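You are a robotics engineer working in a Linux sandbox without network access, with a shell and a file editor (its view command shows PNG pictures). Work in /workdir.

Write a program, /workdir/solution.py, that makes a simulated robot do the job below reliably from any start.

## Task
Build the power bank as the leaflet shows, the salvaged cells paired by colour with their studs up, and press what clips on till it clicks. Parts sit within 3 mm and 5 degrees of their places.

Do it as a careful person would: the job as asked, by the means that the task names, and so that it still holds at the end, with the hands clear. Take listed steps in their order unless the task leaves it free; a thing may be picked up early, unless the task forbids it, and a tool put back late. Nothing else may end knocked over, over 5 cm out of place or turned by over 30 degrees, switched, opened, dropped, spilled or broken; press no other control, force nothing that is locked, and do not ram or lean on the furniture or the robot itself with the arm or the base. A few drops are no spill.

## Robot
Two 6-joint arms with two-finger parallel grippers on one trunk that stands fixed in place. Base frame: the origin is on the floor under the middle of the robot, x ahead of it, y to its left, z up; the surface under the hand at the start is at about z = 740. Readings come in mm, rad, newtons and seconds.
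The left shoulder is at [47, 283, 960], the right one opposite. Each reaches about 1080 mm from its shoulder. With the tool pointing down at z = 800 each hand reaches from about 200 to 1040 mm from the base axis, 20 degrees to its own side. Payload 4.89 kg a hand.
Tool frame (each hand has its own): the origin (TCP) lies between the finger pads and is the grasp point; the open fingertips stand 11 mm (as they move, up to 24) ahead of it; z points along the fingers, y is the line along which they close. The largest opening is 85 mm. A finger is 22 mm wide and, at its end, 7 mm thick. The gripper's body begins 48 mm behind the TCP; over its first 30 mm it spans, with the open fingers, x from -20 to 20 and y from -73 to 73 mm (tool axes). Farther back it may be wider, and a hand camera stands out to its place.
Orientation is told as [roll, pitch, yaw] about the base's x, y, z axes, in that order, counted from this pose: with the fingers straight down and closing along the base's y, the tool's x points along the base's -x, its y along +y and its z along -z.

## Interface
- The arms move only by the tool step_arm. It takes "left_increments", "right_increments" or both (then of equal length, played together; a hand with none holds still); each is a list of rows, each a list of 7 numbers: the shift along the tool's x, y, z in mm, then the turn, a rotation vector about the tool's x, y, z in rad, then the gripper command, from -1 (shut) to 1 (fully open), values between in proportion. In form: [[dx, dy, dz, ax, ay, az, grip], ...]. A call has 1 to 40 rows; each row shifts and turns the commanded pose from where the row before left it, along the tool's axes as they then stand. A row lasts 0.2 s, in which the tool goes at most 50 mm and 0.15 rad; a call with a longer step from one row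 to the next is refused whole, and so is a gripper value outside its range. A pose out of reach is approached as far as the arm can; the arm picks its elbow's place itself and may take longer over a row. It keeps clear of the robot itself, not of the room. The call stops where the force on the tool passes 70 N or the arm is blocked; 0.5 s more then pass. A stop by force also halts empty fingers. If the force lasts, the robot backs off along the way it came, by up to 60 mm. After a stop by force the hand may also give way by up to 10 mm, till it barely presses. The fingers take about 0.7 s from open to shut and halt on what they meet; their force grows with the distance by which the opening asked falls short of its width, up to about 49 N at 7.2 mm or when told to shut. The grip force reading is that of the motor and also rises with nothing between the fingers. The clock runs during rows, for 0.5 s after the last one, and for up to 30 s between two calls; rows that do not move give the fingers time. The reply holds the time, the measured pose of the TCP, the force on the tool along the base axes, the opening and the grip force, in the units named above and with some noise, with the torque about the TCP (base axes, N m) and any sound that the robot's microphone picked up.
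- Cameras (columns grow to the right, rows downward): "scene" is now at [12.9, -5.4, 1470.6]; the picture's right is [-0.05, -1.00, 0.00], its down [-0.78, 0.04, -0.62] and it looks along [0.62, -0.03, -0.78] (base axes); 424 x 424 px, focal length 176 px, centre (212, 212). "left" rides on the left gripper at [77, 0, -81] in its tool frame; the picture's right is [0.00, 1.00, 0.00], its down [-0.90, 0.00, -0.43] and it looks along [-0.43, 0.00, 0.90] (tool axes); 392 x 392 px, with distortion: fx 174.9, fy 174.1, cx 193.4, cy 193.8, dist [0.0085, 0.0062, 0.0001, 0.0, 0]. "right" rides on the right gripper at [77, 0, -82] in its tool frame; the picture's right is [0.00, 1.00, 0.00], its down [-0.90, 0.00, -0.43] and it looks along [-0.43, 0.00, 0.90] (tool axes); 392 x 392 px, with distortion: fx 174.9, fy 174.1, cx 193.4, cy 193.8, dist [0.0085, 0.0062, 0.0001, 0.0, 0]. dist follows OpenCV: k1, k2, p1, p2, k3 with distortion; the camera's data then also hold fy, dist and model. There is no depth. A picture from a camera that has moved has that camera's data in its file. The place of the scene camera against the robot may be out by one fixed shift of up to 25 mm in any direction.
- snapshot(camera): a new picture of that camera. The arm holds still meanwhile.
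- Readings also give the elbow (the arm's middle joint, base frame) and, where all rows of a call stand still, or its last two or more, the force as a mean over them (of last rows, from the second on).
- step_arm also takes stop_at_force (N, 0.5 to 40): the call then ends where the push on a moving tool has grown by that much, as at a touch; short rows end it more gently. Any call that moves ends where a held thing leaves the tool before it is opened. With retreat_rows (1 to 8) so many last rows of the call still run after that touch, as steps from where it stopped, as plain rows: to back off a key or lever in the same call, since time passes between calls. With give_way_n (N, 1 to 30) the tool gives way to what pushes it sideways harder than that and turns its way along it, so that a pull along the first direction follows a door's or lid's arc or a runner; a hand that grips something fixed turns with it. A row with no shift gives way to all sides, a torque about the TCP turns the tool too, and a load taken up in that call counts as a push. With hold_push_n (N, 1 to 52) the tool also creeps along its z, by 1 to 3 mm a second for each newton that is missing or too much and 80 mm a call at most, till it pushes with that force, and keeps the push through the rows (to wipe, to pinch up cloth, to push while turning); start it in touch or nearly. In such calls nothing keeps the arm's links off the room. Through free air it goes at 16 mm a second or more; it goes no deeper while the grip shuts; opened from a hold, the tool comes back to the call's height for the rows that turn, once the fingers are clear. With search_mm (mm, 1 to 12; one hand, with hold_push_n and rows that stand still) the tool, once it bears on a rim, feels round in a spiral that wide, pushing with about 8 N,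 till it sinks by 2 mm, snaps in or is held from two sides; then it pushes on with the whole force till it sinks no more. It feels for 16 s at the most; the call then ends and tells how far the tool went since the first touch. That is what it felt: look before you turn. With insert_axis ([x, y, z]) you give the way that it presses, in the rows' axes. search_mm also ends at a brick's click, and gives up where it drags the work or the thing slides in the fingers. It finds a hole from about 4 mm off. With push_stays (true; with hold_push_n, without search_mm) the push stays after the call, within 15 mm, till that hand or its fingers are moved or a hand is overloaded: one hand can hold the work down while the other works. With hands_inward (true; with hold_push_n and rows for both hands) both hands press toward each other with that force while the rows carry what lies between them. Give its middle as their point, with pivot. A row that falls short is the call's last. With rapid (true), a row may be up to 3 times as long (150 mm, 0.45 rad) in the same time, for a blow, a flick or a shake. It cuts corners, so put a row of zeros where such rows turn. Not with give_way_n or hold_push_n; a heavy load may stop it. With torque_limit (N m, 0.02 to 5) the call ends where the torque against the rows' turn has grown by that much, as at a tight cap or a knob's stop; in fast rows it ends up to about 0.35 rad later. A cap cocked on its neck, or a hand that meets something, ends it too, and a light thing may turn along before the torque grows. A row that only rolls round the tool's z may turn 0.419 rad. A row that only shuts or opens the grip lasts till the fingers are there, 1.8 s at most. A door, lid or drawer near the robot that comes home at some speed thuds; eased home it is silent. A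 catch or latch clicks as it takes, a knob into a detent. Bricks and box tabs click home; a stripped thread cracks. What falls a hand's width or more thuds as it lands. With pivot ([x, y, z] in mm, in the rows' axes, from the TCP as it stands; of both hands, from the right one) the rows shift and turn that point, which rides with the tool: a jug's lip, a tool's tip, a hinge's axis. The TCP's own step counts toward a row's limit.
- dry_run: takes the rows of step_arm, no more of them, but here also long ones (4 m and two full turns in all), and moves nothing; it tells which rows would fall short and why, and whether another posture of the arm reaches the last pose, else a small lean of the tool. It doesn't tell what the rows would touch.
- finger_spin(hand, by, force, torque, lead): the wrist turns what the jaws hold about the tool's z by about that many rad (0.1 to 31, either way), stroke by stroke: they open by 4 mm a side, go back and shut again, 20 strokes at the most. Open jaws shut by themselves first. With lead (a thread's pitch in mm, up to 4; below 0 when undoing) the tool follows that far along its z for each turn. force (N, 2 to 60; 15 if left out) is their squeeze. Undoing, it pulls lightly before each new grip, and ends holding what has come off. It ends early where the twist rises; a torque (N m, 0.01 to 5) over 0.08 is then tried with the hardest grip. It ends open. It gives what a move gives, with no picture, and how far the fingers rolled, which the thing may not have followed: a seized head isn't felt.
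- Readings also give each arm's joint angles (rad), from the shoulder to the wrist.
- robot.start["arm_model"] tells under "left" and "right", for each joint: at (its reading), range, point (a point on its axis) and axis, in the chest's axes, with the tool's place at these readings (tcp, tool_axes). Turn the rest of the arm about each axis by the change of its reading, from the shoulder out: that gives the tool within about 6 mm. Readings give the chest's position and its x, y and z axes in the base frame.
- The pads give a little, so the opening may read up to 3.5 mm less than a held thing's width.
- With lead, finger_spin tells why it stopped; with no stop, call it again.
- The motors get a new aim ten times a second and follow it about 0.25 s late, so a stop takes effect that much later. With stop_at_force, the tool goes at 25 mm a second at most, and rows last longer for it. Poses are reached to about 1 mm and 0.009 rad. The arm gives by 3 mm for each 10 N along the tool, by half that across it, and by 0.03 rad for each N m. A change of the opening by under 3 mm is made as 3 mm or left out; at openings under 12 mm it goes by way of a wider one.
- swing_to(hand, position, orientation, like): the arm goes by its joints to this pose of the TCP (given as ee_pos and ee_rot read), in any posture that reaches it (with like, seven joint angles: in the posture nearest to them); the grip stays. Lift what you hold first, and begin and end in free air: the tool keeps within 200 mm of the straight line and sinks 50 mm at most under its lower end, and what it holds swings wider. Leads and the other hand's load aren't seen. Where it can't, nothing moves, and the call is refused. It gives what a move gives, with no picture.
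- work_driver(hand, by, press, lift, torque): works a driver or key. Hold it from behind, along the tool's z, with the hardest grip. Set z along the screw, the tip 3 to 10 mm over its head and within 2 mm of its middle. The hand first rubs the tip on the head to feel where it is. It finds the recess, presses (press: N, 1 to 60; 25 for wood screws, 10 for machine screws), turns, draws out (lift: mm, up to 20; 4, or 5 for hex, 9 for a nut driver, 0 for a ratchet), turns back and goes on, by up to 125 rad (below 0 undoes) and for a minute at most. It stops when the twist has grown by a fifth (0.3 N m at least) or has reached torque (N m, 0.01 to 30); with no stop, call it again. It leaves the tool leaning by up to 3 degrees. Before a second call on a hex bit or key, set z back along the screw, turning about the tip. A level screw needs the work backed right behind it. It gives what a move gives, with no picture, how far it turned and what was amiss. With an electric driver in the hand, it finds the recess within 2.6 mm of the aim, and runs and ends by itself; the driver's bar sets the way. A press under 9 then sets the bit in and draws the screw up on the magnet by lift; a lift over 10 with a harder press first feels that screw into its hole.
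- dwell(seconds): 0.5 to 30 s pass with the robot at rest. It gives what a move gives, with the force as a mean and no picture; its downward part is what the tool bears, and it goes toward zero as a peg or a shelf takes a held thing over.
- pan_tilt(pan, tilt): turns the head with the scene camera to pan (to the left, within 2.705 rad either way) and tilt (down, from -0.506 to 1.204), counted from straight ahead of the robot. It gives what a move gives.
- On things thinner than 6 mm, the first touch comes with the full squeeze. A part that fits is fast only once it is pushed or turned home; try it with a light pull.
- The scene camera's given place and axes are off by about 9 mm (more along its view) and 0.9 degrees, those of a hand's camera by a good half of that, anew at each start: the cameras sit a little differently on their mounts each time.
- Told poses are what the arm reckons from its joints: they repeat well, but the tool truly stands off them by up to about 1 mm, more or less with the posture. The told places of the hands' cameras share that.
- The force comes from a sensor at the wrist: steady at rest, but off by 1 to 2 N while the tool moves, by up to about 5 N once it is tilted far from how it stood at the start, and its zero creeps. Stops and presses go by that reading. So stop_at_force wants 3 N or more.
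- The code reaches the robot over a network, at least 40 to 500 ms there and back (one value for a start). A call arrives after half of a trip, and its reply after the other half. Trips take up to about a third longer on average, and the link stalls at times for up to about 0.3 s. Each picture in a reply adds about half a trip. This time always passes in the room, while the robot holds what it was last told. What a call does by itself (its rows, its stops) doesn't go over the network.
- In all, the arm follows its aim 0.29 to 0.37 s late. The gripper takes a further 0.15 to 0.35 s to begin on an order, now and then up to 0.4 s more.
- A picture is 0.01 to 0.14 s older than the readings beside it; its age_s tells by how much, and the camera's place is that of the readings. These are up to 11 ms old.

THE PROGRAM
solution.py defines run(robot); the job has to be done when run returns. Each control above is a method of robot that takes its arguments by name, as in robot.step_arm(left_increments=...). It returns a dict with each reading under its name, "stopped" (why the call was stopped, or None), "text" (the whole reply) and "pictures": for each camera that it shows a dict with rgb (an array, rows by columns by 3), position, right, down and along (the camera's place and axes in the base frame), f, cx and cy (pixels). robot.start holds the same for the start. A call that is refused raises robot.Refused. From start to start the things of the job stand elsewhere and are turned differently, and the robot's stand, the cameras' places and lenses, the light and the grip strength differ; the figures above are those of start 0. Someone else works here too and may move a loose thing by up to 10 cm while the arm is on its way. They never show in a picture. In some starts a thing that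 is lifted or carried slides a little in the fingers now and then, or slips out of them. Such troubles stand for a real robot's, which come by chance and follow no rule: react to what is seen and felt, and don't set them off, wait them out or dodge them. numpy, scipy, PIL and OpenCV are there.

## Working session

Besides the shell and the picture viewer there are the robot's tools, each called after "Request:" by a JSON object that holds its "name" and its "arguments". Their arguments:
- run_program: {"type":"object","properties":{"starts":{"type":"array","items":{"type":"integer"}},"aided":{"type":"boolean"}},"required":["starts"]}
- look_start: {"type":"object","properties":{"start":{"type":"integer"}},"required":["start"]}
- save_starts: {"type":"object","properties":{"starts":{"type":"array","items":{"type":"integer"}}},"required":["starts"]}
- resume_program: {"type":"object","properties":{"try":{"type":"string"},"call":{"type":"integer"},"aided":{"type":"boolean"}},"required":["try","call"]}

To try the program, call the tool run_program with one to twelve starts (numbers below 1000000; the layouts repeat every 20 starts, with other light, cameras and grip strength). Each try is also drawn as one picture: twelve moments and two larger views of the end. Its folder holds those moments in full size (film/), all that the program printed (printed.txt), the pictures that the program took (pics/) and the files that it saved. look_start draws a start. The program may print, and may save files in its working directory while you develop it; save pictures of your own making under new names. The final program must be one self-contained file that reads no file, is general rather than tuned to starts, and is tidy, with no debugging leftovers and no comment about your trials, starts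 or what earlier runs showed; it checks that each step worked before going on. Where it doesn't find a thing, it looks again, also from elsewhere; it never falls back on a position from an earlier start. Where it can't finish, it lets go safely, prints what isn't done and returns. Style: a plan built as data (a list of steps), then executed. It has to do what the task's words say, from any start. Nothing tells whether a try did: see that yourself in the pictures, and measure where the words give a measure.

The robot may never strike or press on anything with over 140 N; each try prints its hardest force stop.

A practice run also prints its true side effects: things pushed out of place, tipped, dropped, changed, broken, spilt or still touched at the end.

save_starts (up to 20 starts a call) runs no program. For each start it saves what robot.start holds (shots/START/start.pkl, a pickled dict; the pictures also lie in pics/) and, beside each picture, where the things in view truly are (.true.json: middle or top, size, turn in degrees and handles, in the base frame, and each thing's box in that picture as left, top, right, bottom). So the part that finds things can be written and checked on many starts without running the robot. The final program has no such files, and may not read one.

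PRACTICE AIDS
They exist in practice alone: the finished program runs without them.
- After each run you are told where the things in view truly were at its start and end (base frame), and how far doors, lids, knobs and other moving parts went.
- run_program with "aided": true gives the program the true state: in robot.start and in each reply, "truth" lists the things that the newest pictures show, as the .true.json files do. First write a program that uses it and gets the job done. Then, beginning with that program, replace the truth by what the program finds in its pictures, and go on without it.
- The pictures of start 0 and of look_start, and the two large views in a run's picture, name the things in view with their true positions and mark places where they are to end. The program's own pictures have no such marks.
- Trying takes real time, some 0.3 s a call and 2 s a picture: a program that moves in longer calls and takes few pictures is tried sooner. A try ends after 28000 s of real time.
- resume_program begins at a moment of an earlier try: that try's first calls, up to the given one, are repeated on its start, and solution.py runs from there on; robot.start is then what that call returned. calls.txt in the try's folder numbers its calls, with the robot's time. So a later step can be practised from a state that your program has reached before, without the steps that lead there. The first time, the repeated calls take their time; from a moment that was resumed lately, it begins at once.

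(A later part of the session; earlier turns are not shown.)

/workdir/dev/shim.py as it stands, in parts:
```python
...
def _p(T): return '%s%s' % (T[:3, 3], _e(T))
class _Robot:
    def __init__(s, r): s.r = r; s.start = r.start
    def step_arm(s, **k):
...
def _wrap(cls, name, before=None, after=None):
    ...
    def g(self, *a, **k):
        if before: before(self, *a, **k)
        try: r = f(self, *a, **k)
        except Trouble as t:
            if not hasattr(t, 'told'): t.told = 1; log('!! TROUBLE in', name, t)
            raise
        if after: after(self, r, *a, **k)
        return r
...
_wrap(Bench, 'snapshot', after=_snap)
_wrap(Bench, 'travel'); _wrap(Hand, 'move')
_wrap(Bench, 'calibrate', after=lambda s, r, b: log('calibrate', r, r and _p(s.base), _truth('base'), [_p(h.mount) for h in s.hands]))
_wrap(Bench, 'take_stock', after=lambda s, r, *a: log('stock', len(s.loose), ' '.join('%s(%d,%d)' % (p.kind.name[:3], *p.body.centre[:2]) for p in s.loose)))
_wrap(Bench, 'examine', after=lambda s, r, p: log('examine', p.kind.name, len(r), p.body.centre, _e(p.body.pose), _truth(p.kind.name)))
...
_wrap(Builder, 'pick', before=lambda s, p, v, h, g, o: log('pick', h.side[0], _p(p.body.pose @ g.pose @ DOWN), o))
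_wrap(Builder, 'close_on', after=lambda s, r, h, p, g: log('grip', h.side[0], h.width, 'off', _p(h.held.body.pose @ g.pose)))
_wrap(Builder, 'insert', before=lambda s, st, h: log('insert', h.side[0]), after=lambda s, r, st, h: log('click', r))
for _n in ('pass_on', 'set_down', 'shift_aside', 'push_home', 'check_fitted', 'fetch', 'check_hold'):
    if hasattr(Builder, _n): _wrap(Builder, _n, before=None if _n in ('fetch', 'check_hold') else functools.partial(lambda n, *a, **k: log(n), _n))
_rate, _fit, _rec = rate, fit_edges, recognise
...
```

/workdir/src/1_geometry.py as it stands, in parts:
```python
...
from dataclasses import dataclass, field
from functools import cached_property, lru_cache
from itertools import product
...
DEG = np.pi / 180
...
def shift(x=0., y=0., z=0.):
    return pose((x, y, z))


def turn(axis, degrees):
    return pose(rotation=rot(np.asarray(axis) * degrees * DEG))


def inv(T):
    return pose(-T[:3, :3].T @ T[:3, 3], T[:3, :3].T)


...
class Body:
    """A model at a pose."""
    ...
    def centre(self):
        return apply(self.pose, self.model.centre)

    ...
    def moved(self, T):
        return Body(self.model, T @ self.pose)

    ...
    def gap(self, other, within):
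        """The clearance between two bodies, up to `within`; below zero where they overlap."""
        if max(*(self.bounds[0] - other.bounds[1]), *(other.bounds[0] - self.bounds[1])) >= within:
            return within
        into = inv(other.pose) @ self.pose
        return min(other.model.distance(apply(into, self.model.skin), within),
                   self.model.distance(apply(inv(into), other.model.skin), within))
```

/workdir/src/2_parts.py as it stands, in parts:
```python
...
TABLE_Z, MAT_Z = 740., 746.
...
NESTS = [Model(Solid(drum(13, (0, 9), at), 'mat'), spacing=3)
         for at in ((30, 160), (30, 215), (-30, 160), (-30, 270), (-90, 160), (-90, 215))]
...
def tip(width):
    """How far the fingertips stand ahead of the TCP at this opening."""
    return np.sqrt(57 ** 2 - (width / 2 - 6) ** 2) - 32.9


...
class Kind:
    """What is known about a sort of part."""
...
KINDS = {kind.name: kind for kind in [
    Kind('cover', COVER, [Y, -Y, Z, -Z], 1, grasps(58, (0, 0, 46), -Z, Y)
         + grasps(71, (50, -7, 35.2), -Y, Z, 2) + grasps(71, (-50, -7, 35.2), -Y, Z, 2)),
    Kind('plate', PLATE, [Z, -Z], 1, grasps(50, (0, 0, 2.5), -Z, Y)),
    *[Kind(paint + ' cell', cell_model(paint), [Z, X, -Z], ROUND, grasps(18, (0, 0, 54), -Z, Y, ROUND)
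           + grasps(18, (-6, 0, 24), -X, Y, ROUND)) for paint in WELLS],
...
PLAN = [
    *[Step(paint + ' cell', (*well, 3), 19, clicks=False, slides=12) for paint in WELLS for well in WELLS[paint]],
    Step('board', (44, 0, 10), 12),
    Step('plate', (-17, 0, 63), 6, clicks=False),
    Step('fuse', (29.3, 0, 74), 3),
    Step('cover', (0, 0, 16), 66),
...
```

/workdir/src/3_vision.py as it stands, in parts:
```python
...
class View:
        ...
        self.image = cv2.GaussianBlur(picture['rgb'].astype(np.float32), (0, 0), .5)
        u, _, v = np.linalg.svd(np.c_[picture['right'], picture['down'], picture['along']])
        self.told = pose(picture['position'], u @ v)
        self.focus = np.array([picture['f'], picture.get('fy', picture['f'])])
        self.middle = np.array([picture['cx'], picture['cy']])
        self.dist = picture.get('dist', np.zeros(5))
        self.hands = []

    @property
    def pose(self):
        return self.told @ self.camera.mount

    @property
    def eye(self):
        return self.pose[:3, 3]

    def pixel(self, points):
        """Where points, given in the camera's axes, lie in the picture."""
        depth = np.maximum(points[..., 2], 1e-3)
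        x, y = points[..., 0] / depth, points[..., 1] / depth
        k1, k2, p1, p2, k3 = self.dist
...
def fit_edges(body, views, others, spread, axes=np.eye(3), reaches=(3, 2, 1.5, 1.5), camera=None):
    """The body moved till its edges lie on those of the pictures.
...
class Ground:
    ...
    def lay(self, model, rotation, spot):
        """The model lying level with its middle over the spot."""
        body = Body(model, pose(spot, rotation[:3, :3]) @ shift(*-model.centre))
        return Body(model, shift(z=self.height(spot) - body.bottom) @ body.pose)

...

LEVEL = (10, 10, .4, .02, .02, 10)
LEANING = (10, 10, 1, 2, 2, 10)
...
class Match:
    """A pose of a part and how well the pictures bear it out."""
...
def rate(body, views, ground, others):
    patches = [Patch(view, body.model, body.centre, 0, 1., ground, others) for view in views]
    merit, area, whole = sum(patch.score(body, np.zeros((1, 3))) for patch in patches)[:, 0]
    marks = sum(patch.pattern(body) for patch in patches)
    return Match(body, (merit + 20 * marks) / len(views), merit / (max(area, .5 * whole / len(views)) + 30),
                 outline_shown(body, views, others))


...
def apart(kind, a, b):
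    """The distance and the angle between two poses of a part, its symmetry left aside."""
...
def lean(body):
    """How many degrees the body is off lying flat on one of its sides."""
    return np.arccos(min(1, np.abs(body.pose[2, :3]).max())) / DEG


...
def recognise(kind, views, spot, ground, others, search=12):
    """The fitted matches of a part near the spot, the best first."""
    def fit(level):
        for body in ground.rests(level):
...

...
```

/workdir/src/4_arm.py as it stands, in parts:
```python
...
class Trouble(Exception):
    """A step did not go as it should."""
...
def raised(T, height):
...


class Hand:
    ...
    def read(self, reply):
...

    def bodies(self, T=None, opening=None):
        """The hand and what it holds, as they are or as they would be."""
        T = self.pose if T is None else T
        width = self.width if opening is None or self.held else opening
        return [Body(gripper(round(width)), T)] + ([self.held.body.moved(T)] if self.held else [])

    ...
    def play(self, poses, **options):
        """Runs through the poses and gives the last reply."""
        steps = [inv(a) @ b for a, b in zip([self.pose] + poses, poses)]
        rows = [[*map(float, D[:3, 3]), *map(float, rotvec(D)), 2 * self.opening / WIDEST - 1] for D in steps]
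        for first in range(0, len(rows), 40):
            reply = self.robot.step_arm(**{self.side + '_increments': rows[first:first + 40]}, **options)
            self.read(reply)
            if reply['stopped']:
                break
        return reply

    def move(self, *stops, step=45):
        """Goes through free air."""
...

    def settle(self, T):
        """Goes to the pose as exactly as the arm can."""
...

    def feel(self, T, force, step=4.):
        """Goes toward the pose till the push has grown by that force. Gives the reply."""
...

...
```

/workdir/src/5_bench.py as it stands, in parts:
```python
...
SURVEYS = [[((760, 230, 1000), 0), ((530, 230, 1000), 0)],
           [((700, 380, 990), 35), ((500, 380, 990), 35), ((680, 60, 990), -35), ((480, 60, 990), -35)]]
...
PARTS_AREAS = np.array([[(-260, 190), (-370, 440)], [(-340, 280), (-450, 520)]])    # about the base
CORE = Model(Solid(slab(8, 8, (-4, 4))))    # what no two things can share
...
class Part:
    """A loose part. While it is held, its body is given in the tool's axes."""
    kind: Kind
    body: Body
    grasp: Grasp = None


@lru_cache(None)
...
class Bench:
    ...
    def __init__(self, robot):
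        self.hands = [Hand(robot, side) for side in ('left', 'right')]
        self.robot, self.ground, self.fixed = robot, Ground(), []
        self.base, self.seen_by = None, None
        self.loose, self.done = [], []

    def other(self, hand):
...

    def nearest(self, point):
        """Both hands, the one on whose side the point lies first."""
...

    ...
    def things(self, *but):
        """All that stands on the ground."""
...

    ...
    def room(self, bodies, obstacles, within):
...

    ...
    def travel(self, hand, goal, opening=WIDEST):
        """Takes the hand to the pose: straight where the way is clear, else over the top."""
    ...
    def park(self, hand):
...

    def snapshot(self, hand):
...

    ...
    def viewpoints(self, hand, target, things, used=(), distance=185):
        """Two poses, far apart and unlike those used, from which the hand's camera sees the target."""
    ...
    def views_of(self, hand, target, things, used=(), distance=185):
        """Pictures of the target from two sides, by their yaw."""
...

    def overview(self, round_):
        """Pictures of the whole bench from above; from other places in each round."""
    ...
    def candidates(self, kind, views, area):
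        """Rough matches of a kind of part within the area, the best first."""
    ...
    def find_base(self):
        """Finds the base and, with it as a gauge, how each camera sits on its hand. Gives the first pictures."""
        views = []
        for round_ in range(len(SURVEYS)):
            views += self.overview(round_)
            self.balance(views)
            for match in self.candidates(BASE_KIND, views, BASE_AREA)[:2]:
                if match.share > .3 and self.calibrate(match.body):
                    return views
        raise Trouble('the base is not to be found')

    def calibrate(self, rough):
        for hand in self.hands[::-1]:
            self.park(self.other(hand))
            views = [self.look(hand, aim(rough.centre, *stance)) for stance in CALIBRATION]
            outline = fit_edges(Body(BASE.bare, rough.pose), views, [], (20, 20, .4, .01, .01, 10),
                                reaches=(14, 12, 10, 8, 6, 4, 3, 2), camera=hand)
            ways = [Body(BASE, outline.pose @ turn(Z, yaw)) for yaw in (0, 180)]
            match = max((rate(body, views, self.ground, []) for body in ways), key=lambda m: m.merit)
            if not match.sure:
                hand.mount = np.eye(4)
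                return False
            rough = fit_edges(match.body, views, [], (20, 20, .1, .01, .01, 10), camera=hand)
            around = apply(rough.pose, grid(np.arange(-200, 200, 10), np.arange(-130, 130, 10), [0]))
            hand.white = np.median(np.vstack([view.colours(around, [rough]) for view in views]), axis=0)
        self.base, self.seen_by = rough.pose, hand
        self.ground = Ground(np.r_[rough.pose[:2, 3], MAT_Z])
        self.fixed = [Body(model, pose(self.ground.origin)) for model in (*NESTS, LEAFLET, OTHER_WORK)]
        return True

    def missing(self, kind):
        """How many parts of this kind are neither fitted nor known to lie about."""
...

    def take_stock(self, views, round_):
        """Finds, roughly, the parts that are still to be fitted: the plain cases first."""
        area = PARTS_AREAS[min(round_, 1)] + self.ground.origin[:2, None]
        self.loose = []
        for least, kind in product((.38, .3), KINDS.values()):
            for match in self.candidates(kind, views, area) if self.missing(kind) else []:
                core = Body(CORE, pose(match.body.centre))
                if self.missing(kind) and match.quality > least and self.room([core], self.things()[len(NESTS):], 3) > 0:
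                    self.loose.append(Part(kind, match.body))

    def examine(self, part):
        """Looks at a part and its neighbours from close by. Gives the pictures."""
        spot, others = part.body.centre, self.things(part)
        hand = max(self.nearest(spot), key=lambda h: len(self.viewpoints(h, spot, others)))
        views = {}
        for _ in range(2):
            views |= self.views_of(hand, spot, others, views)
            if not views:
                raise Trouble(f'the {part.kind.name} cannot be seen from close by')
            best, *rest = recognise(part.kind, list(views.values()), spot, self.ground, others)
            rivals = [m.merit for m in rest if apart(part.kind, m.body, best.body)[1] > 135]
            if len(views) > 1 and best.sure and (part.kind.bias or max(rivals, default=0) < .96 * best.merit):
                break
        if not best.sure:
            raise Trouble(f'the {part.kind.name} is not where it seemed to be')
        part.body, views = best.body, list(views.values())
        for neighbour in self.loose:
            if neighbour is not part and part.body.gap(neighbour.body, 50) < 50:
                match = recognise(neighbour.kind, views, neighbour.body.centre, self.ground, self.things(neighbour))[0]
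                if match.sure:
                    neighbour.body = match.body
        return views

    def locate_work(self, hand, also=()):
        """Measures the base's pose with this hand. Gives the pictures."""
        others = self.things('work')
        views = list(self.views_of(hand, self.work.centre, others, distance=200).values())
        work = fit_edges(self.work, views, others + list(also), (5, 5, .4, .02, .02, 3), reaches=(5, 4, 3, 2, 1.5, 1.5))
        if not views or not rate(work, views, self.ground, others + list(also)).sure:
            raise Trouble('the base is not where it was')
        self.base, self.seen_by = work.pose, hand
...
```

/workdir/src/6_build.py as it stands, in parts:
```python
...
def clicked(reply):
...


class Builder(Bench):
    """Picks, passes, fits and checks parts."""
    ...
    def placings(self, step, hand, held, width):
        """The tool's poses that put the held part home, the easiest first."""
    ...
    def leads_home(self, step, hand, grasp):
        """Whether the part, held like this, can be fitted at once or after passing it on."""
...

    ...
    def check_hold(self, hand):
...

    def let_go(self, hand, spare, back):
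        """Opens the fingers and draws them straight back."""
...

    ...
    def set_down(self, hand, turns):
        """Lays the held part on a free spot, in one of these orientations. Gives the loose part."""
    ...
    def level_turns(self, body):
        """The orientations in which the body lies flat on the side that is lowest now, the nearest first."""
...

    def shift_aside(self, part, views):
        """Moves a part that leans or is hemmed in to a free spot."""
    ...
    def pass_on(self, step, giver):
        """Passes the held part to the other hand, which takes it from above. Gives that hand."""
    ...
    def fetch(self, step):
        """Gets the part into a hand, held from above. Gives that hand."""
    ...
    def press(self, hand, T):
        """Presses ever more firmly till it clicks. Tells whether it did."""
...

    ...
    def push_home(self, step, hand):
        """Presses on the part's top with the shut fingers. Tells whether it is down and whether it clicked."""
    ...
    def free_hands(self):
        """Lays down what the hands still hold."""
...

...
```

```bash
cd /workdir; cat src/6_build.py
```

```text
# ------------------------------------------------------------------------------------------ skills

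MEETING = np.array([550., 0, 905])      # where the hands pass a part
PRESSES = ((12, 1.5), (24, 1.5), (34, 1.5), (40, 3.))   # force (N) and row length (mm) of ever firmer presses


def between_pads(part, T):
    """The part in the tool's axes, once the pads of the tool at T have centred and squared it."""
    pads = shift(z=tip(part.grasp.width) - 5)
    off = inv(T @ pads) @ part.body.pose @ part.grasp.pose @ pads
    kept = pose(off[:3, 3] * (1, 0, 1), rot(rotvec(off) * Y))
    return Body(part.kind.model, pads @ kept @ inv(pads) @ inv(part.grasp.pose))


def clicked(reply):
    return any(sound in reply['text'] for sound in ('snap', 'click'))


class Builder(Bench):
    """Picks, passes, fits and checks parts."""

    # ---- planning

    def clearance(self, hand, T, opening, obstacles, back=(0, 8, 16, 30, 45)):
        """The room that the open hand has on its way in to T."""
        if not hand.reaches(T, T @ shift(z=-60)):
            return -9
        return self.room([Body(gripper(round(opening)), T @ shift(z=-b)) for b in back], obstacles, 8)

    def picks(self, part, grasps_, steepest=8):
        """The ways to take the part as it lies: (cost, hand, grasp, opening), the best first."""
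        found, others = [], self.things(part)
        for grasp, hand in product(grasps_, self.hands):
            T = part.body.pose @ grasp.pose
            if angle(T[:3, 2], -Z) > steepest or self.clearance(hand, T, grasp.width, self.floor(), [0]) < 1:
                continue
            for spare in (14, 8):
                opening = min(WIDEST, grasp.width + spare)
                room = min(self.clearance(hand, T, opening, others), self.clearance(hand, T, grasp.width, others, [0]))
                if room > 1.5:
                    far_side = max(0., -hand.sign * T[1, 3])
                    cost = abs(hand.posture(T)[1]) / 30 + far_side / 20 + (8 - room) + (14 - spare) / 2
                    found.append((cost, hand, grasp, opening))
                    break
        return sorted(found, key=lambda pick: pick[0])

    def placings(self, step, hand, held, width):
        """The tool's poses that put the held part home, the easiest first."""
        found, obstacles = [], self.things(*[p for p in self.loose if p.kind is step.kind])
        for k in range(step.kind.spins):
            T = self.base @ pose(step.home) @ turn(Z, 360 * k / step.kind.spins) @ inv(held)
            room = self.clearance(hand, shift(z=step.slides) @ T, width + 6, obstacles, [0, 20])
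            if room > 0:
                found.append((abs(hand.posture(T)[1]) / 30 - min(room, 3), T))
        return [T for _, T in sorted(found, key=lambda f: f[0])]

    def passes(self, step, giver, held, width):
        """The ways to pass the held part to the other hand for fitting: (the giver's pose, the taker's grasp)."""
        def frame(a, b):
            return np.c_[unit(a + b), unit(a - b), unit(np.cross(a, b))]

        taker, found = self.other(giver), []
        for grasp in step.kind.grasps:
            toward = (held @ grasp.pose)[:3, 2]
            if not grasp.from_above or abs(toward[2]) > .4:
                continue
            rotation = frame(unit((0, -giver.sign, -1)), unit((0, giver.sign, -1))) @ frame(Z, toward).T
            T = pose(MEETING, rotation) @ pose(-apply(held, step.kind.model.centre))
            taking = T @ held @ grasp.pose
            room = self.clearance(taker, taking, grasp.width + 14, [Body(gripper(round(width) + 8), T)])
            if room > 2 and giver.reaches(T, T @ shift(z=-60)) \
                    and self.placings(step, taker, inv(grasp.pose), grasp.width):
                found.append((abs(taker.posture(taking)[1]) + abs(giver.posture(T)[1]) - 20 * room, T, grasp))
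        return [way[1:] for way in sorted(found, key=lambda way: way[0])]

    def leads_home(self, step, hand, grasp):
        """Whether the part, held like this, can be fitted at once or after passing it on."""
        if grasp.from_above:
            return bool(self.placings(step, hand, inv(grasp.pose), grasp.width))
        return bool(self.passes(step, hand, inv(grasp.pose), grasp.width))

    def free_spots(self, near, radius):
        """Points on the work board with room around them, the roomiest and nearest first."""
        spots = grid(np.arange(-130, 160, 20), np.arange(-320, 321, 20), [0]) + self.ground.origin
        spots = spots[self.ground.beyond(spots) < -radius - 5]
        room = np.min([np.linalg.norm((spots - spots.clip(*body.bounds))[:, :2], axis=1) - radius
                       + 40 * (body.top < MAT_Z + 15) for body in self.things()], axis=0)
        return spots[np.argsort(np.linalg.norm((spots - near)[:, :2], axis=1) / 10 - np.minimum(room, 70))[:12]]

    # ---- handling

    def close_on(self, hand, part, grasp):
        """Shuts the fingers on the part and checks its width."""
        part.grasp = grasp
        held = between_pads(part, hand.pose)
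        hand.grip(0)
        if abs(hand.width - grasp.width + .5) > 3:
            width = hand.width
            hand.grip(min(WIDEST, max(width, grasp.width) + 10))
            hand.move(hand.pose @ shift(z=-50), step=15)
            raise Trouble(f'the fingers met {width:.0f} mm in place of the {part.kind.name}')
        hand.held = Part(part.kind, held, grasp)

    def check_hold(self, hand):
        if hand.held and hand.width < hand.held.grasp.width - 5:
            name, hand.held = hand.held.kind.name, None
            raise Trouble(f'the {name} slipped out of the fingers')

    def let_go(self, hand, spare, back):
        """Opens the fingers and draws them straight back."""
        hand.held = None
        hand.grip(min(WIDEST, hand.width + spare))
        hand.move(hand.pose @ shift(z=-back), step=15)

    def pick(self, part, views, hand, grasp, opening):
        self.park(self.other(hand))
        T = part.body.pose @ grasp.pose
        above = T @ shift(z=-max(30, part.body.top + 15 - T[2, 3] + tip(opening)))
        self.travel(hand, above, opening)
        hand.settle(above)
        stopped = hand.feel(T, 6)['stopped']
        view, others = self.snapshot(hand), self.things(part)
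        seen = fit_edges(part.body, [view], others, (3, 3, .3, .02, .02, 3))
        if stopped or apart(part.kind, seen, part.body)[0] > 3 or not rate(seen, [view], self.ground, others).sure:
            hand.move(above, step=15)
            raise Trouble(f'the {part.kind.name} is not between the fingers')
        part.body = fit_edges(part.body, views + [view], others, LEANING if lean(part.body) > .5 else LEVEL)
        self.close_on(hand, part, grasp)
        self.loose.remove(part)
        hand.move(shift(z=30) @ hand.pose, step=8)
        self.check_hold(hand)

    def set_down(self, hand, turns):
        """Lays the held part on a free spot, in one of these orientations. Gives the loose part."""
        part = hand.held
        obstacles = self.things()
        for spot, rotation in product(self.free_spots(hand.pose[:3, 3], part.kind.model.radius), turns):
            lying = self.ground.lay(part.kind.model, rotation, spot)
            T = lying.pose @ inv(part.body.pose)
            if self.clearance(hand, T, part.grasp.width + 10, obstacles) > 5 and self.room([lying], obstacles, 9) > 8:
                break
        else:
            raise Trouble(f'there is no room to lay the {part.kind.name} down')
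        self.travel(hand, shift(z=30) @ T)
        self.check_hold(hand)
        hand.feel(shift(z=-3) @ T, 4, step=3)
        self.let_go(hand, 10, part.kind.model.radius + 30)
        self.loose.append(Part(part.kind, lying))
        return self.loose[-1]

    def level_turns(self, body):
        """The orientations in which the body lies flat on the side that is lowest now, the nearest first."""
        k = np.abs(body.pose[2, :3]).argmax()
        up = body.pose[:3, k] * np.sign(body.pose[2, k])
        level = turn(unit(np.cross(up, Z)), angle(up, Z)) @ pose(rotation=body.pose[:3, :3])
        return [turn(Z, yaw) @ level for yaw in (0, 45, -45, 90, -90)]

    def shift_aside(self, part, views):
        """Moves a part that leans or is hemmed in to a free spot."""
        tilted = [Grasp(g.pose @ shift(z=tip(g.width)) @ turn(Y, tilt) @ shift(z=-tip(g.width) - abs(tilt) / 6), g.width)
                  for g in part.kind.grasps for tilt in (0, -12, 12, -25, 25)]
        for _, hand, grasp, opening in self.picks(part, tilted, steepest=40)[:1]:
            turns = self.level_turns(part.body)
            self.pick(part, views, hand, grasp, opening)
            return self.set_down(hand, turns)
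        raise Trouble(f'the fingers cannot get at the {part.kind.name}')

    def pass_on(self, step, giver):
        """Passes the held part to the other hand, which takes it from above. Gives that hand."""
        taker, held = self.other(giver), giver.held
        ways = self.passes(step, giver, held.body.pose, held.grasp.width)
        if not ways:
            raise Trouble(f'the {step.name} cannot be passed on as it is held')
        T, grasp = ways[0]
        self.travel(giver, T)
        self.check_hold(giver)
        part = Part(held.kind, held.body.moved(giver.pose))
        stances = [part.body.pose @ grasp.pose @ shift(z=-75) @ turn(Z, roll) for roll in (-70, -40, 0, 40, 70)]
        stances = [stance for stance in stances if self.is_free(taker, stance, 10)]
        views = [self.look(taker, stance) for stance in stances[:1] + stances[-1:]]
        part.body = fit_edges(part.body, views, [], (4, 3, 4, 1.5, 6, 1.5), giver.pose[:3, :3], (6, 4, 3, 2, 1.5, 1.5))
        match = rate(part.body, views, self.ground, [])
        if not match.sure or any(rate(body, views, self.ground, []).merit > 1.03 * match.merit
                                 for body in flips(part.kind, part.body)):
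            raise Trouble(f'the {step.name} is not held as it should be')
        taking = part.body.pose @ grasp.pose
        self.travel(taker, taking @ shift(z=-50), min(WIDEST, grasp.width + 14))
        taker.settle(taking @ shift(z=-50))
        if taker.feel(taking, 6)['stopped']:
            taker.move(taking @ shift(z=-60), step=15)
            raise Trouble(f'the fingers struck the {step.name}')
        self.close_on(taker, part, grasp)
        self.let_go(giver, 12, 60)
        self.park(giver)
        return taker

    def fetch(self, step):
        """Gets the part into a hand, held from above. Gives that hand."""
        parts = [part for part in self.loose if part.kind is step.kind]
        part = min(parts, key=lambda p: np.linalg.norm(p.body.centre - self.work.centre))
        for _ in range(3):
            views = self.examine(part)
            picks = self.picks(part, part.kind.grasps) if lean(part.body) < 3 else []
            pick = next((pick[1:] for pick in picks if self.leads_home(step, *pick[1:3])), None)
            if pick:
                hand, grasp, opening = pick
                fitter = hand if grasp.from_above else self.other(hand)
                if self.seen_by is not fitter:
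                    self.locate_work(fitter)
                self.pick(part, views, hand, grasp, opening)
                return hand if grasp.from_above else self.pass_on(step, hand)
            part = self.shift_aside(part, views)
        raise Trouble(f'the {step.name} does not lie so that it can be taken')

    # ---- fitting

    def press(self, hand, T):
        """Presses ever more firmly till it clicks. Tells whether it did."""
        for force, row in PRESSES:
            if clicked(hand.feel(shift(z=hand.pose[2, 3] - T[2, 3] - 32) @ T, force, row)):
                return True
        return False

    def insert(self, step, hand):
        """Lowers the held part into its place and presses it. Tells whether it clicked."""
        held = hand.held
        goals = self.placings(step, hand, held.body.pose, held.grasp.width)
        if not goals:
            raise Trouble(f'the {step.name} cannot be fitted as it is held')
        hover = shift(z=step.entry + 8)
        self.travel(hand, hover @ goals[0])
        hand.settle(hover @ goals[0])
        self.check_hold(hand)
        view = self.snapshot(hand)
        others = self.things('work') + hand.bodies()[1:]
        before = self.base
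        self.base = fit_edges(self.work, [view], others, (.7, .7, .1, .02, .02, .4)).pose
        T = self.base @ inv(before) @ goals[0]
        hand.settle(hover @ T)
        reply = hand.feel(shift(z=step.slides or -4) @ T, 5, step=3 if step.entry > 20 else 2)
        if hand.pose[2, 3] - T[2, 3] > step.slides + 3:
            reply = hand.play([hand.pose] * 5, hold_push_n=12, search_mm=4)
            T = pose(np.r_[hand.pose[:2, 3], T[2, 3]], T[:3, :3])
            if hand.pose[2, 3] - T[2, 3] > step.slides + 3:
                hand.move(hover @ T, step=10)
                raise Trouble(f'the {step.name} does not go in')
        click = not step.slides and (clicked(reply) or self.press(hand, T))
        self.let_go(hand, 6, max(30, step.kind.model.high[2] - held.grasp.pose[2, 3] + tip(held.grasp.width) + 18))
        return click

    def push_home(self, step, hand):
        """Presses on the part's top with the shut fingers. Tells whether it is down and whether it clicked."""
        top = apply(self.base, step.home) + step.kind.model.high[2] * Z
        T = pose(top, hand.pose[:3, :3]) @ shift(z=-tip(0))
        hand.grip(0)
        hand.settle(shift(z=step.slides + 5) @ T)
        click = clicked(hand.feel(shift(z=-6) @ T, 8, step=3))
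        if step.clicks or hand.pose[2, 3] - T[2, 3] > 1.5:
            click = click or self.press(hand, T)
        down = abs(hand.pose[2, 3] - T[2, 3]) < 2.5
        hand.move(shift(z=30) @ T, step=15)
        return down, click

    def check_fitted(self, step, hand):
        """Looks whether the part sits in its place."""
        due = Body(step.kind.model, self.base @ pose(step.home))
        self.loose.append(Part(step.kind, due))
        views = self.locate_work(hand)
        self.loose.pop()
        due, others = Body(step.kind.model, self.base @ pose(step.home)), self.things()
        seen = fit_edges(due, views, others, (3, 3, 3, 4, 4, 4), reaches=(4, 3, 2, 1.5))
        off, turned = apart(step.kind, seen, due)
        if off > 2.7 or turned > 5 or not rate(seen, views, self.ground, others).sure:
            raise Trouble(f'the {step.name} does not sit in its place')

    def fit(self, step):
        hand = self.fetch(step)
        click = self.insert(step, hand)
        if step.slides or step.clicks and not click:
            down, click = self.push_home(step, hand)
            if not down:
                raise Trouble(f'the {step.name} does not go down')
        self.check_fitted(step, hand)
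        if step.clicks and not click:
            raise Trouble(f'the {step.name} did not click')
        self.done.append(step)

    # ---- the whole job

    def survey(self, views, first_round=0):
        """Looks over the bench, from more places as long as parts are missing."""
        for round_ in range(first_round, first_round + len(SURVEYS)):
            views = views + self.overview(round_) if round_ > first_round or not views else views
            self.take_stock(views, round_)
            if not any(self.missing(kind) for kind in KINDS.values()):
                break

    def free_hands(self):
        """Lays down what the hands still hold."""
        for hand in self.hands:
            if hand.held and hand.width > hand.held.grasp.width - 5:
                self.set_down(hand, self.level_turns(hand.bodies()[1]))
            hand.held = None

    def build(self):
        self.survey(self.find_base())
        for step in PLAN:
            for attempt in range(5):
                try:
                    if attempt:
                        self.free_hands()
                        self.survey([], attempt - 1)
                    if not any(part.kind is step.kind for part in self.loose):
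                        raise Trouble(f'the {step.name} is not to be found')
                    self.fit(step)
                    break
                except Trouble as trouble:
                    print(f'{step.name}: {trouble}')
            else:
                return


def run(robot):
    builder = Builder(robot)
    try:
        builder.build()
    except Trouble as trouble:
        print(trouble)
    for hand in builder.hands:
        builder.park(hand)
    left = [step.name for step in PLAN if step not in builder.done]
    print('Not done: ' + ', '.join(left) if left else 'The power bank is built.')
```

```bash
cd /workdir; grep -E "rate (locate_work|check_fitted|pick|pass_on)" runs/016_start0/log.txt | awk '{print $3,$4,$8,$10}' | head -40; grep -E "held " runs/016_start0/log.txt | head -20; cat dev/t9.py
```

```text
rate pick 0.64 0.98
rate pick 0.62 1.00
rate locate_work 0.91 0.98
rate check_fitted 0.63 0.83
rate pick 0.63 0.95
rate locate_work 0.86 0.95
rate check_fitted 0.59 0.78
rate pick 0.63 0.96
rate locate_work 0.79 0.91
rate check_fitted 0.49 0.85
rate pick 0.70 0.95
rate locate_work 0.73 0.89
rate check_fitted 0.59 0.87
rate pick 0.76 0.97
rate locate_work 0.65 0.91
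rate check_fitted 0.40 0.75
rate pick 0.81 0.98
rate locate_work 0.59 0.86
rate check_fitted 0.51 0.80
rate pick 0.63 0.76
rate pass_on 0.52 0.72
rate locate_work 0.21 0.35
rate locate_work 0.21 0.35
  93 #44    arm l [] [668.4, 118.9, 853.1] F [-0.2, 0.0, -0.7] w 0.0 stopped in row 5 (left hand): the held thing left the tool; the commanded pose is now the measured one
  93 #44 !! TROUBLE in move the left arm was held up: stopped in row 5 (left hand): the held thing left the tool; the commanded pose is now the measured one
 149 #69    held green cell truth-exp in tool [-0.2 -0.  -0.5] tilt 2 yaw -35.0 [ -0.8  -0.5 -30. ]
 208 #97    held green cell truth-exp in tool [ 0.5 -0.5 -1.2] tilt 2 yaw -88.0 [ -1.1  -0.5 -30.9]
 270 #127    held pink cell truth-exp in tool [-0.2 -0.1 -0.8] tilt 2 yaw -118.0 [ -0.9  -1.1 -30.7]
 331 #156    held pink cell truth-exp in tool [-0.3  0.5 -1.4] tilt 2 yaw -132.0 [ -1.3  -0.7 -31. ]
 388 #183    held blue cell truth-exp in tool [-0.1  0.3  0.3] tilt 1 yaw 31.0 [-1.5  0.1 -1.1]
 452 #214    held blue cell truth-exp in tool [ 0.   0.4 -0.6] tilt 2 yaw -126.0 [ -0.9  -0.9 -30.8]
 510 #240    held board truth-exp in tool [-1.9  0.2  0.7] tilt 44 yaw -90.0 [  0.1 -44.8 -89.9]
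 515 #242    held board truth-exp in tool [-1.9  0.2  0.7] tilt 44 yaw -90.0 [  0.1 -44.8 -89.9]
 537 #251    held board truth-exp in tool [0.2 1.3 2.2] tilt 0 yaw -91.0 [  0.3  -1.1 -90.6]
exec(open('/workdir/dev/tl.py').read())
class R: pass
for run in RUNS[int(sys.argv[1])::2]:
    V,cams,truth=dataset(run); bodies=[b for b in map(true_body,truth) if b]
    r=R(); r.start=pickle.load(open(run+'/shots.pkl','rb'))[0][2]; B=Bench(r); vs=[v for v in V if v.tag=='survey']
    for v in vs: v.camera=B.hands[v.side=='right']
    t0=time.time(); B.balance(vs); C=B.candidates(BASE_KIND,vs,BASE_AREA); base=[b for b in bodies if b.kind is BASE_KIND][0]
    print(run[-2:],[(round(m.share,2),*np.round(apart(BASE_KIND,m.body,base))) for m in C[:3]],'%.1fs'%(time.time()-t0))
    for h in B.hands: h.mount,h.white=cams[h.side].mount,cams[h.side].white
    B.base=pose(cams['left'].origin)@turn(Z,-90); B.ground=Ground(cams['left'].origin); B.fixed=[Body(m,pose(B.ground.origin)) for m in (*NESTS,LEAFLET,OTHER_WORK)]
    t0=time.time(); B.take_stock(vs,0); out=[]
    for p in B.loose:
        d,a=min(apart(p.kind,p.body,b) for b in bodies if b.kind is p.kind); out.append('%s %.0f'%(p.kind.name[:3],d)+(str((p.body.centre-B.ground.origin).round())+min(bodies,key=lambda b:np.linalg.norm(b.centre-p.body.centre)).kind.name if d>15 else ''))
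    print('   ',len(B.loose),' '.join(out),'%.1fs'%(time.time()-t0))
h=B.hands[1]; print(h.shoulder,h.offset,h.wrist,h.length,h.posture(h.pose),B.hands[0].posture(B.hands[0].pose),r.start['left_joint angles'],r.start['right_joint angles'])
```

```bash
cd /workdir; cp -r src dev/src_v1; python3 - <<'EOF'
import re
def sub(path, old, new, count=1):
    s = open(path).read()
    assert s.count(old) >= 1, (path, old)
    open(path, 'w').write(s.replace(old, new, count))

# ---- vision
sub('src/3_vision.py', """LEVEL = (10, 10, .4""", '''def upright(body):
    """The body standing level on the work board, at the same spot and heading."""
    T = body.pose
    return Body(body.model, shift(*T[:2, 3], MAT_Z) @ turn(Z, np.arctan2(T[1, 0], T[0, 0]) / DEG))


LEVEL = (10, 10, .4''')

# ---- arm
sub('src/4_arm.py', """            self.read(reply)
            if reply['stopped']:""", """            self.read(reply)
            if self.held and not self.holds:
                raise Trouble(f'the {self.held.kind.name} slipped out of the fingers')
            if reply['stopped']:""")
sub('src/4_arm.py', """    def bodies(self, T=None""", '''    @property
    def holds(self):
        return self.held is not None and self.width > self.held.grasp.width - 5

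    def bodies(self, T=None''')

# ---- bench
s = open('src/5_bench.py').read()
s = s.replace("""    grasp: Grasp = None
""", """    grasp: Grasp = None
    quality: float = 1.     # of the match by which it was found; 1 once it has been seen from close by
""")
s = s.replace("self.loose, self.done = [], []", "self.loose, self.done, self.false_leads = [], [], []")
s = s.replace("self.calibrate(match.body):", "self.calibrate(upright(match.body)):")
s = s.replace("rough = fit_edges(match.body, views, [], (20, 20, .1, .01, .01, 10), camera=hand)",
              "rough = upright(fit_edges(upright(match.body), views, [], (20, 20, .02, .01, .01, 10), camera=hand))")
i = s.index("    def take_stock(")
s = s[:i] + '''    def take_stock(self, views, round_):
        """Finds, roughly, the parts that are missing: the plain cases first."""
        area = PARTS_AREAS[min(round_, 1)] + self.ground.origin[:2, None]
        self.loose = [part for part in self.loose if part.quality > .5]
        for least, kind in product((.38, .3), KINDS.values()):
            for match in self.candidates(kind, views, area) if self.missing(kind) else []:
                taken = self.things()[len(NESTS):] + [lead.body for lead in self.false_leads if lead.kind is kind]
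                if self.missing(kind) and match.quality > least \\
                        and self.room([Body(CORE, pose(match.body.centre))], taken, 3) > 0:
                    self.loose.append(Part(kind, match.body, quality=match.quality))

    def examine(self, part):
        """Looks at a part and its neighbours from close by. Gives the pictures, or none if it is not there."""
        spot, others = part.body.centre, self.things(part)
        hand = max(self.nearest(spot), key=lambda h: len(self.viewpoints(h, spot, others)))
        views, best = {}, Match(part.body, 0)
        for _ in range(2):
            views |= self.views_of(hand, spot, others, views)
            if views:
                best, *rest = recognise(part.kind, list(views.values()), spot, self.ground, others)
                rivals = [m.merit for m in rest if apart(part.kind, m.body, best.body)[1] > 135]
                if len(views) > 1 and best.sure and (part.kind.bias or max(rivals, default=0) < .96 * best.merit):
                    break
        if not best.sure:
            self.loose.remove(part)
            self.false_leads.append(part)
            return []
        part.body, part.quality, views = best.body, 1., list(views.values())
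        for neighbour in self.loose:
            if neighbour is not part and part.body.gap(neighbour.body, 50) < 50:
                match = recognise(neighbour.kind, views, neighbour.body.centre, self.ground, self.things(neighbour))[0]
                if match.sure:
                    neighbour.body = match.body
        return views

    def survey(self, views=(), first_round=0):
        """Looks over the bench, from more places as long as parts are missing. Doubtful finds are examined."""
        views = list(views)
        for round_ in range(first_round, first_round + len(SURVEYS)):
            if round_ > first_round or not views:
                views += self.overview(round_)
            self.take_stock(views, round_)
            for part in [part for part in self.loose if part.quality <= .5]:
                self.examine(part)
            if not any(self.missing(kind) for kind in KINDS.values()):
                break

    def find(self, kind):
        """A loose part of this kind, with close pictures of it."""
        for round_ in range(4):
            if self.missing(kind):
                self.survey([], round_)
            parts = [part for part in self.loose if part.kind is kind]
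            for part in sorted(parts, key=lambda p: np.linalg.norm(p.body.centre - self.work.centre))[:1]:
                views = self.examine(part)
                if views:
                    return part, views
            if round_ == 1:
                self.loose, self.false_leads = [], []
        raise Trouble(f'the {kind.name} is not to be found')

    def locate_work(self, hand):
        """Measures the base's pose with this hand, looking farther afield if it has moved. Gives the pictures."""
        kind = Kind('base', self.work.model, [Z], 1, [])
        for round_ in range(len(SURVEYS) + 1):
            others = self.things('work')
            views = list(self.views_of(hand, self.work.centre, others, distance=200).values())
            others += [body for h in self.hands for body in h.bodies()[1:]]
            if views:
                work = fit_edges(self.work, views, others, (5, 5, .4, .02, .02, 3), reaches=(5, 4, 3, 2, 1.5, 1.5))
                match = rate(work, views, self.ground, others)
                if match.outline < .7:
                    match = max(match, recognise(kind, views, work.centre, self.ground, others, 25)[0],
                                key=lambda m: m.quality)
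                if match.sure and match.body.pose[2, 2] > .99:
                    self.base, self.seen_by = upright(match.body).pose, hand
                    return views
            last, self.base = self.base, None
            try:
                found = self.candidates(kind, self.overview(round_), PARTS_AREAS[0] + last[:2, 3:])
            finally:
                self.base = last
            if found:
                self.base = upright(found[0].body).pose
        raise Trouble('the base is not to be found')
'''
open('src/5_bench.py', 'w').write(s)

# ---- build
s = open('src/6_build.py').read()
s = s.replace('''    def check_hold(self, hand):
        if hand.held and hand.width < hand.held.grasp.width - 5:
            name, hand.held = hand.held.kind.name, None
            raise Trouble(f'the {name} slipped out of the fingers')

''', '')
s = re.sub(r" +self\.check_hold\(\w+\)\n", "", s)
s = s.replace("""        if stopped or apart(part.kind, seen, part.body)[0] > 3 or not rate(seen, [view], self.ground, others).sure:
""", """        if stopped or apart(part.kind, seen, part.body)[0] > 3 or not rate(seen, [view], self.ground, others).sure:
""")
i, j = s.index("    def fetch("), s.index("    # ---- fitting")
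s = s[:i] + '''    def fetch(self, step):
        """Gets the part into a hand, held from above. Gives that hand."""
        for _ in range(3):
            part, views = self.find(step.kind)
            picks = self.picks(part, part.kind.grasps) if lean(part.body) < 3 else []
            pick = next((pick[1:] for pick in picks if self.leads_home(step, *pick[1:3])), None)
            if pick:
                hand, grasp, opening = pick
                fitter = hand if grasp.from_above else self.other(hand)
                if self.seen_by is not fitter:
                    self.locate_work(fitter)
                self.pick(part, views, hand, grasp, opening)
                return hand if grasp.from_above else self.pass_on(step, hand)
            self.shift_aside(part, views)
        raise Trouble(f'the {step.name} does not lie so that it can be taken')

''' + s[j:]
i, j = s.index("    def insert("), s.index("    def push_home(")
s = s[:i] + '''    def line_up(self, step, hand):
        """Brings the held part over its place. Gives the tool's pose with the part home."""
        held, hover = hand.held, shift(z=step.entry + 8)
        goals = self.placings(step, hand, held.body.pose, held.grasp.width)
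        if not goals:
            raise Trouble(f'the {step.name} cannot be fitted as it is held')
        self.travel(hand, hover @ goals[0])
        hand.settle(hover @ goals[0])
        view = self.snapshot(hand)
        others = self.things('work') + hand.bodies()[1:]
        before = self.base
        self.base = upright(fit_edges(self.work, [view], others, (.7, .7, .1, .02, .02, .4))).pose
        return self.base @ inv(before) @ goals[0]

    def lower(self, step, hand, T):
        """Feels the way down to T, trying a little to each side if need be. Gives the reply once it is there."""
        for aside in ASIDE:
            goal = T @ shift(*aside)
            hand.settle(shift(z=step.entry + 5) @ goal)
            reply = hand.feel(shift(z=step.slides or -4) @ goal, 5, step=3 if step.entry > 20 else 2)
            if hand.pose[2, 3] - T[2, 3] < step.slides + 3:
                return reply
            hand.move(raised(hand.pose, T[2, 3] + step.entry + 5), step=10)
        return None

    def insert(self, step, hand):
        """Lowers the held part into its place, presses it and lets go. Tells whether it clicked."""
        held = hand.held
        for attempt in range(2):
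            if attempt:
                self.locate_work(hand)
            reply = self.lower(step, hand, self.line_up(step, hand))
            if reply:
                click = not step.slides and (clicked(reply) or self.press(hand, hand.pose))
                rise = step.kind.model.high[2] - held.grasp.pose[2, 3] + tip(held.grasp.width) + 18
                self.let_go(hand, 6, max(30, rise))
                return click
        raise Trouble(f'the {step.name} does not go in')

''' + s[j:]
s = s.replace("""PRESSES = (""", """ASIDE = ((0, 0), (1.3, 0), (-1.3, 0), (0, 1.3), (0, -1.3))      # tries about a part's place, in the tool's axes
PRESSES = (""")
i = s.index("    def survey(")
s = s[:i] + '''    def free_hands(self):
        """Draws the hands up and lays down what they still hold."""
        for hand in self.hands:
            if hand.held and not hand.holds:
                fallen = hand.bodies()[1]
                lying = self.ground.lay(fallen.model, self.level_turns(fallen)[0], fallen.centre)
                self.loose.append(Part(hand.held.kind, lying))
                hand.held = None
            if hand.pose[2, 3] < 900:
                hand.move(shift(z=50) @ hand.pose, step=15)
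        for hand in self.hands:
            if hand.held:
                self.park(self.other(hand))
                self.set_down(hand, self.level_turns(hand.bodies()[1]))

    def build(self):
        self.survey(self.find_base())
        for step in PLAN:
            for attempt in range(6):
                try:
                    if attempt:
                        self.seen_by = None
                        self.free_hands()
                    self.fit(step)
                    break
                except Trouble as trouble:
                    print(f'{step.name}: {trouble}')
            else:
                return


def run(robot):
    builder = Builder(robot)
    for stage in (builder.build, builder.free_hands, *[partial(builder.park, hand) for hand in builder.hands]):
        try:
            stage()
        except (Trouble, robot.Refused) as trouble:
            print(trouble)
    left = [step.name for step in PLAN if step not in builder.done]
    print('Not done: ' + ', '.join(left) if left else 'The power bank is built.')
'''
open('src/6_build.py', 'w').write(s)
sub('src/1_geometry.py', "cached_property, lru_cache", "cached_property, lru_cache, partial")

# ---- shim
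sub('dev/shim.py', "s.start = r.start", "s.start = r.start; s.Refused = r.Refused")
sub('dev/shim.py', "'check_fitted', 'fetch', 'check_hold'):", "'check_fitted', 'fetch', 'free_hands', 'line_up', 'survey', 'find'):")
sub('dev/shim.py', "in ('fetch', 'check_hold')", "in ('fetch', 'find')")
sub('dev/shim.py', "_wrap(Bench, 'travel'); _wrap(Hand, 'move')", "_wrap(Bench, 'travel'); _wrap(Hand, 'move'); _wrap(Hand, 'play')")
sub('dev/shim.py', "'%s(%d,%d)' % (p.kind.name[:3], *p.body.centre[:2])", "'%s(%d,%d|%d)' % (p.kind.name[:3], *p.body.centre[:2], 100 * p.quality)")
sub('dev/shim.py', "_p(h.held.body.pose @ g.pose)))", "_p(h.held.body.pose @ g.pose)) or s.snapshot(h))")
EOF
./mk dev
```

```text
1570 solution.py
```

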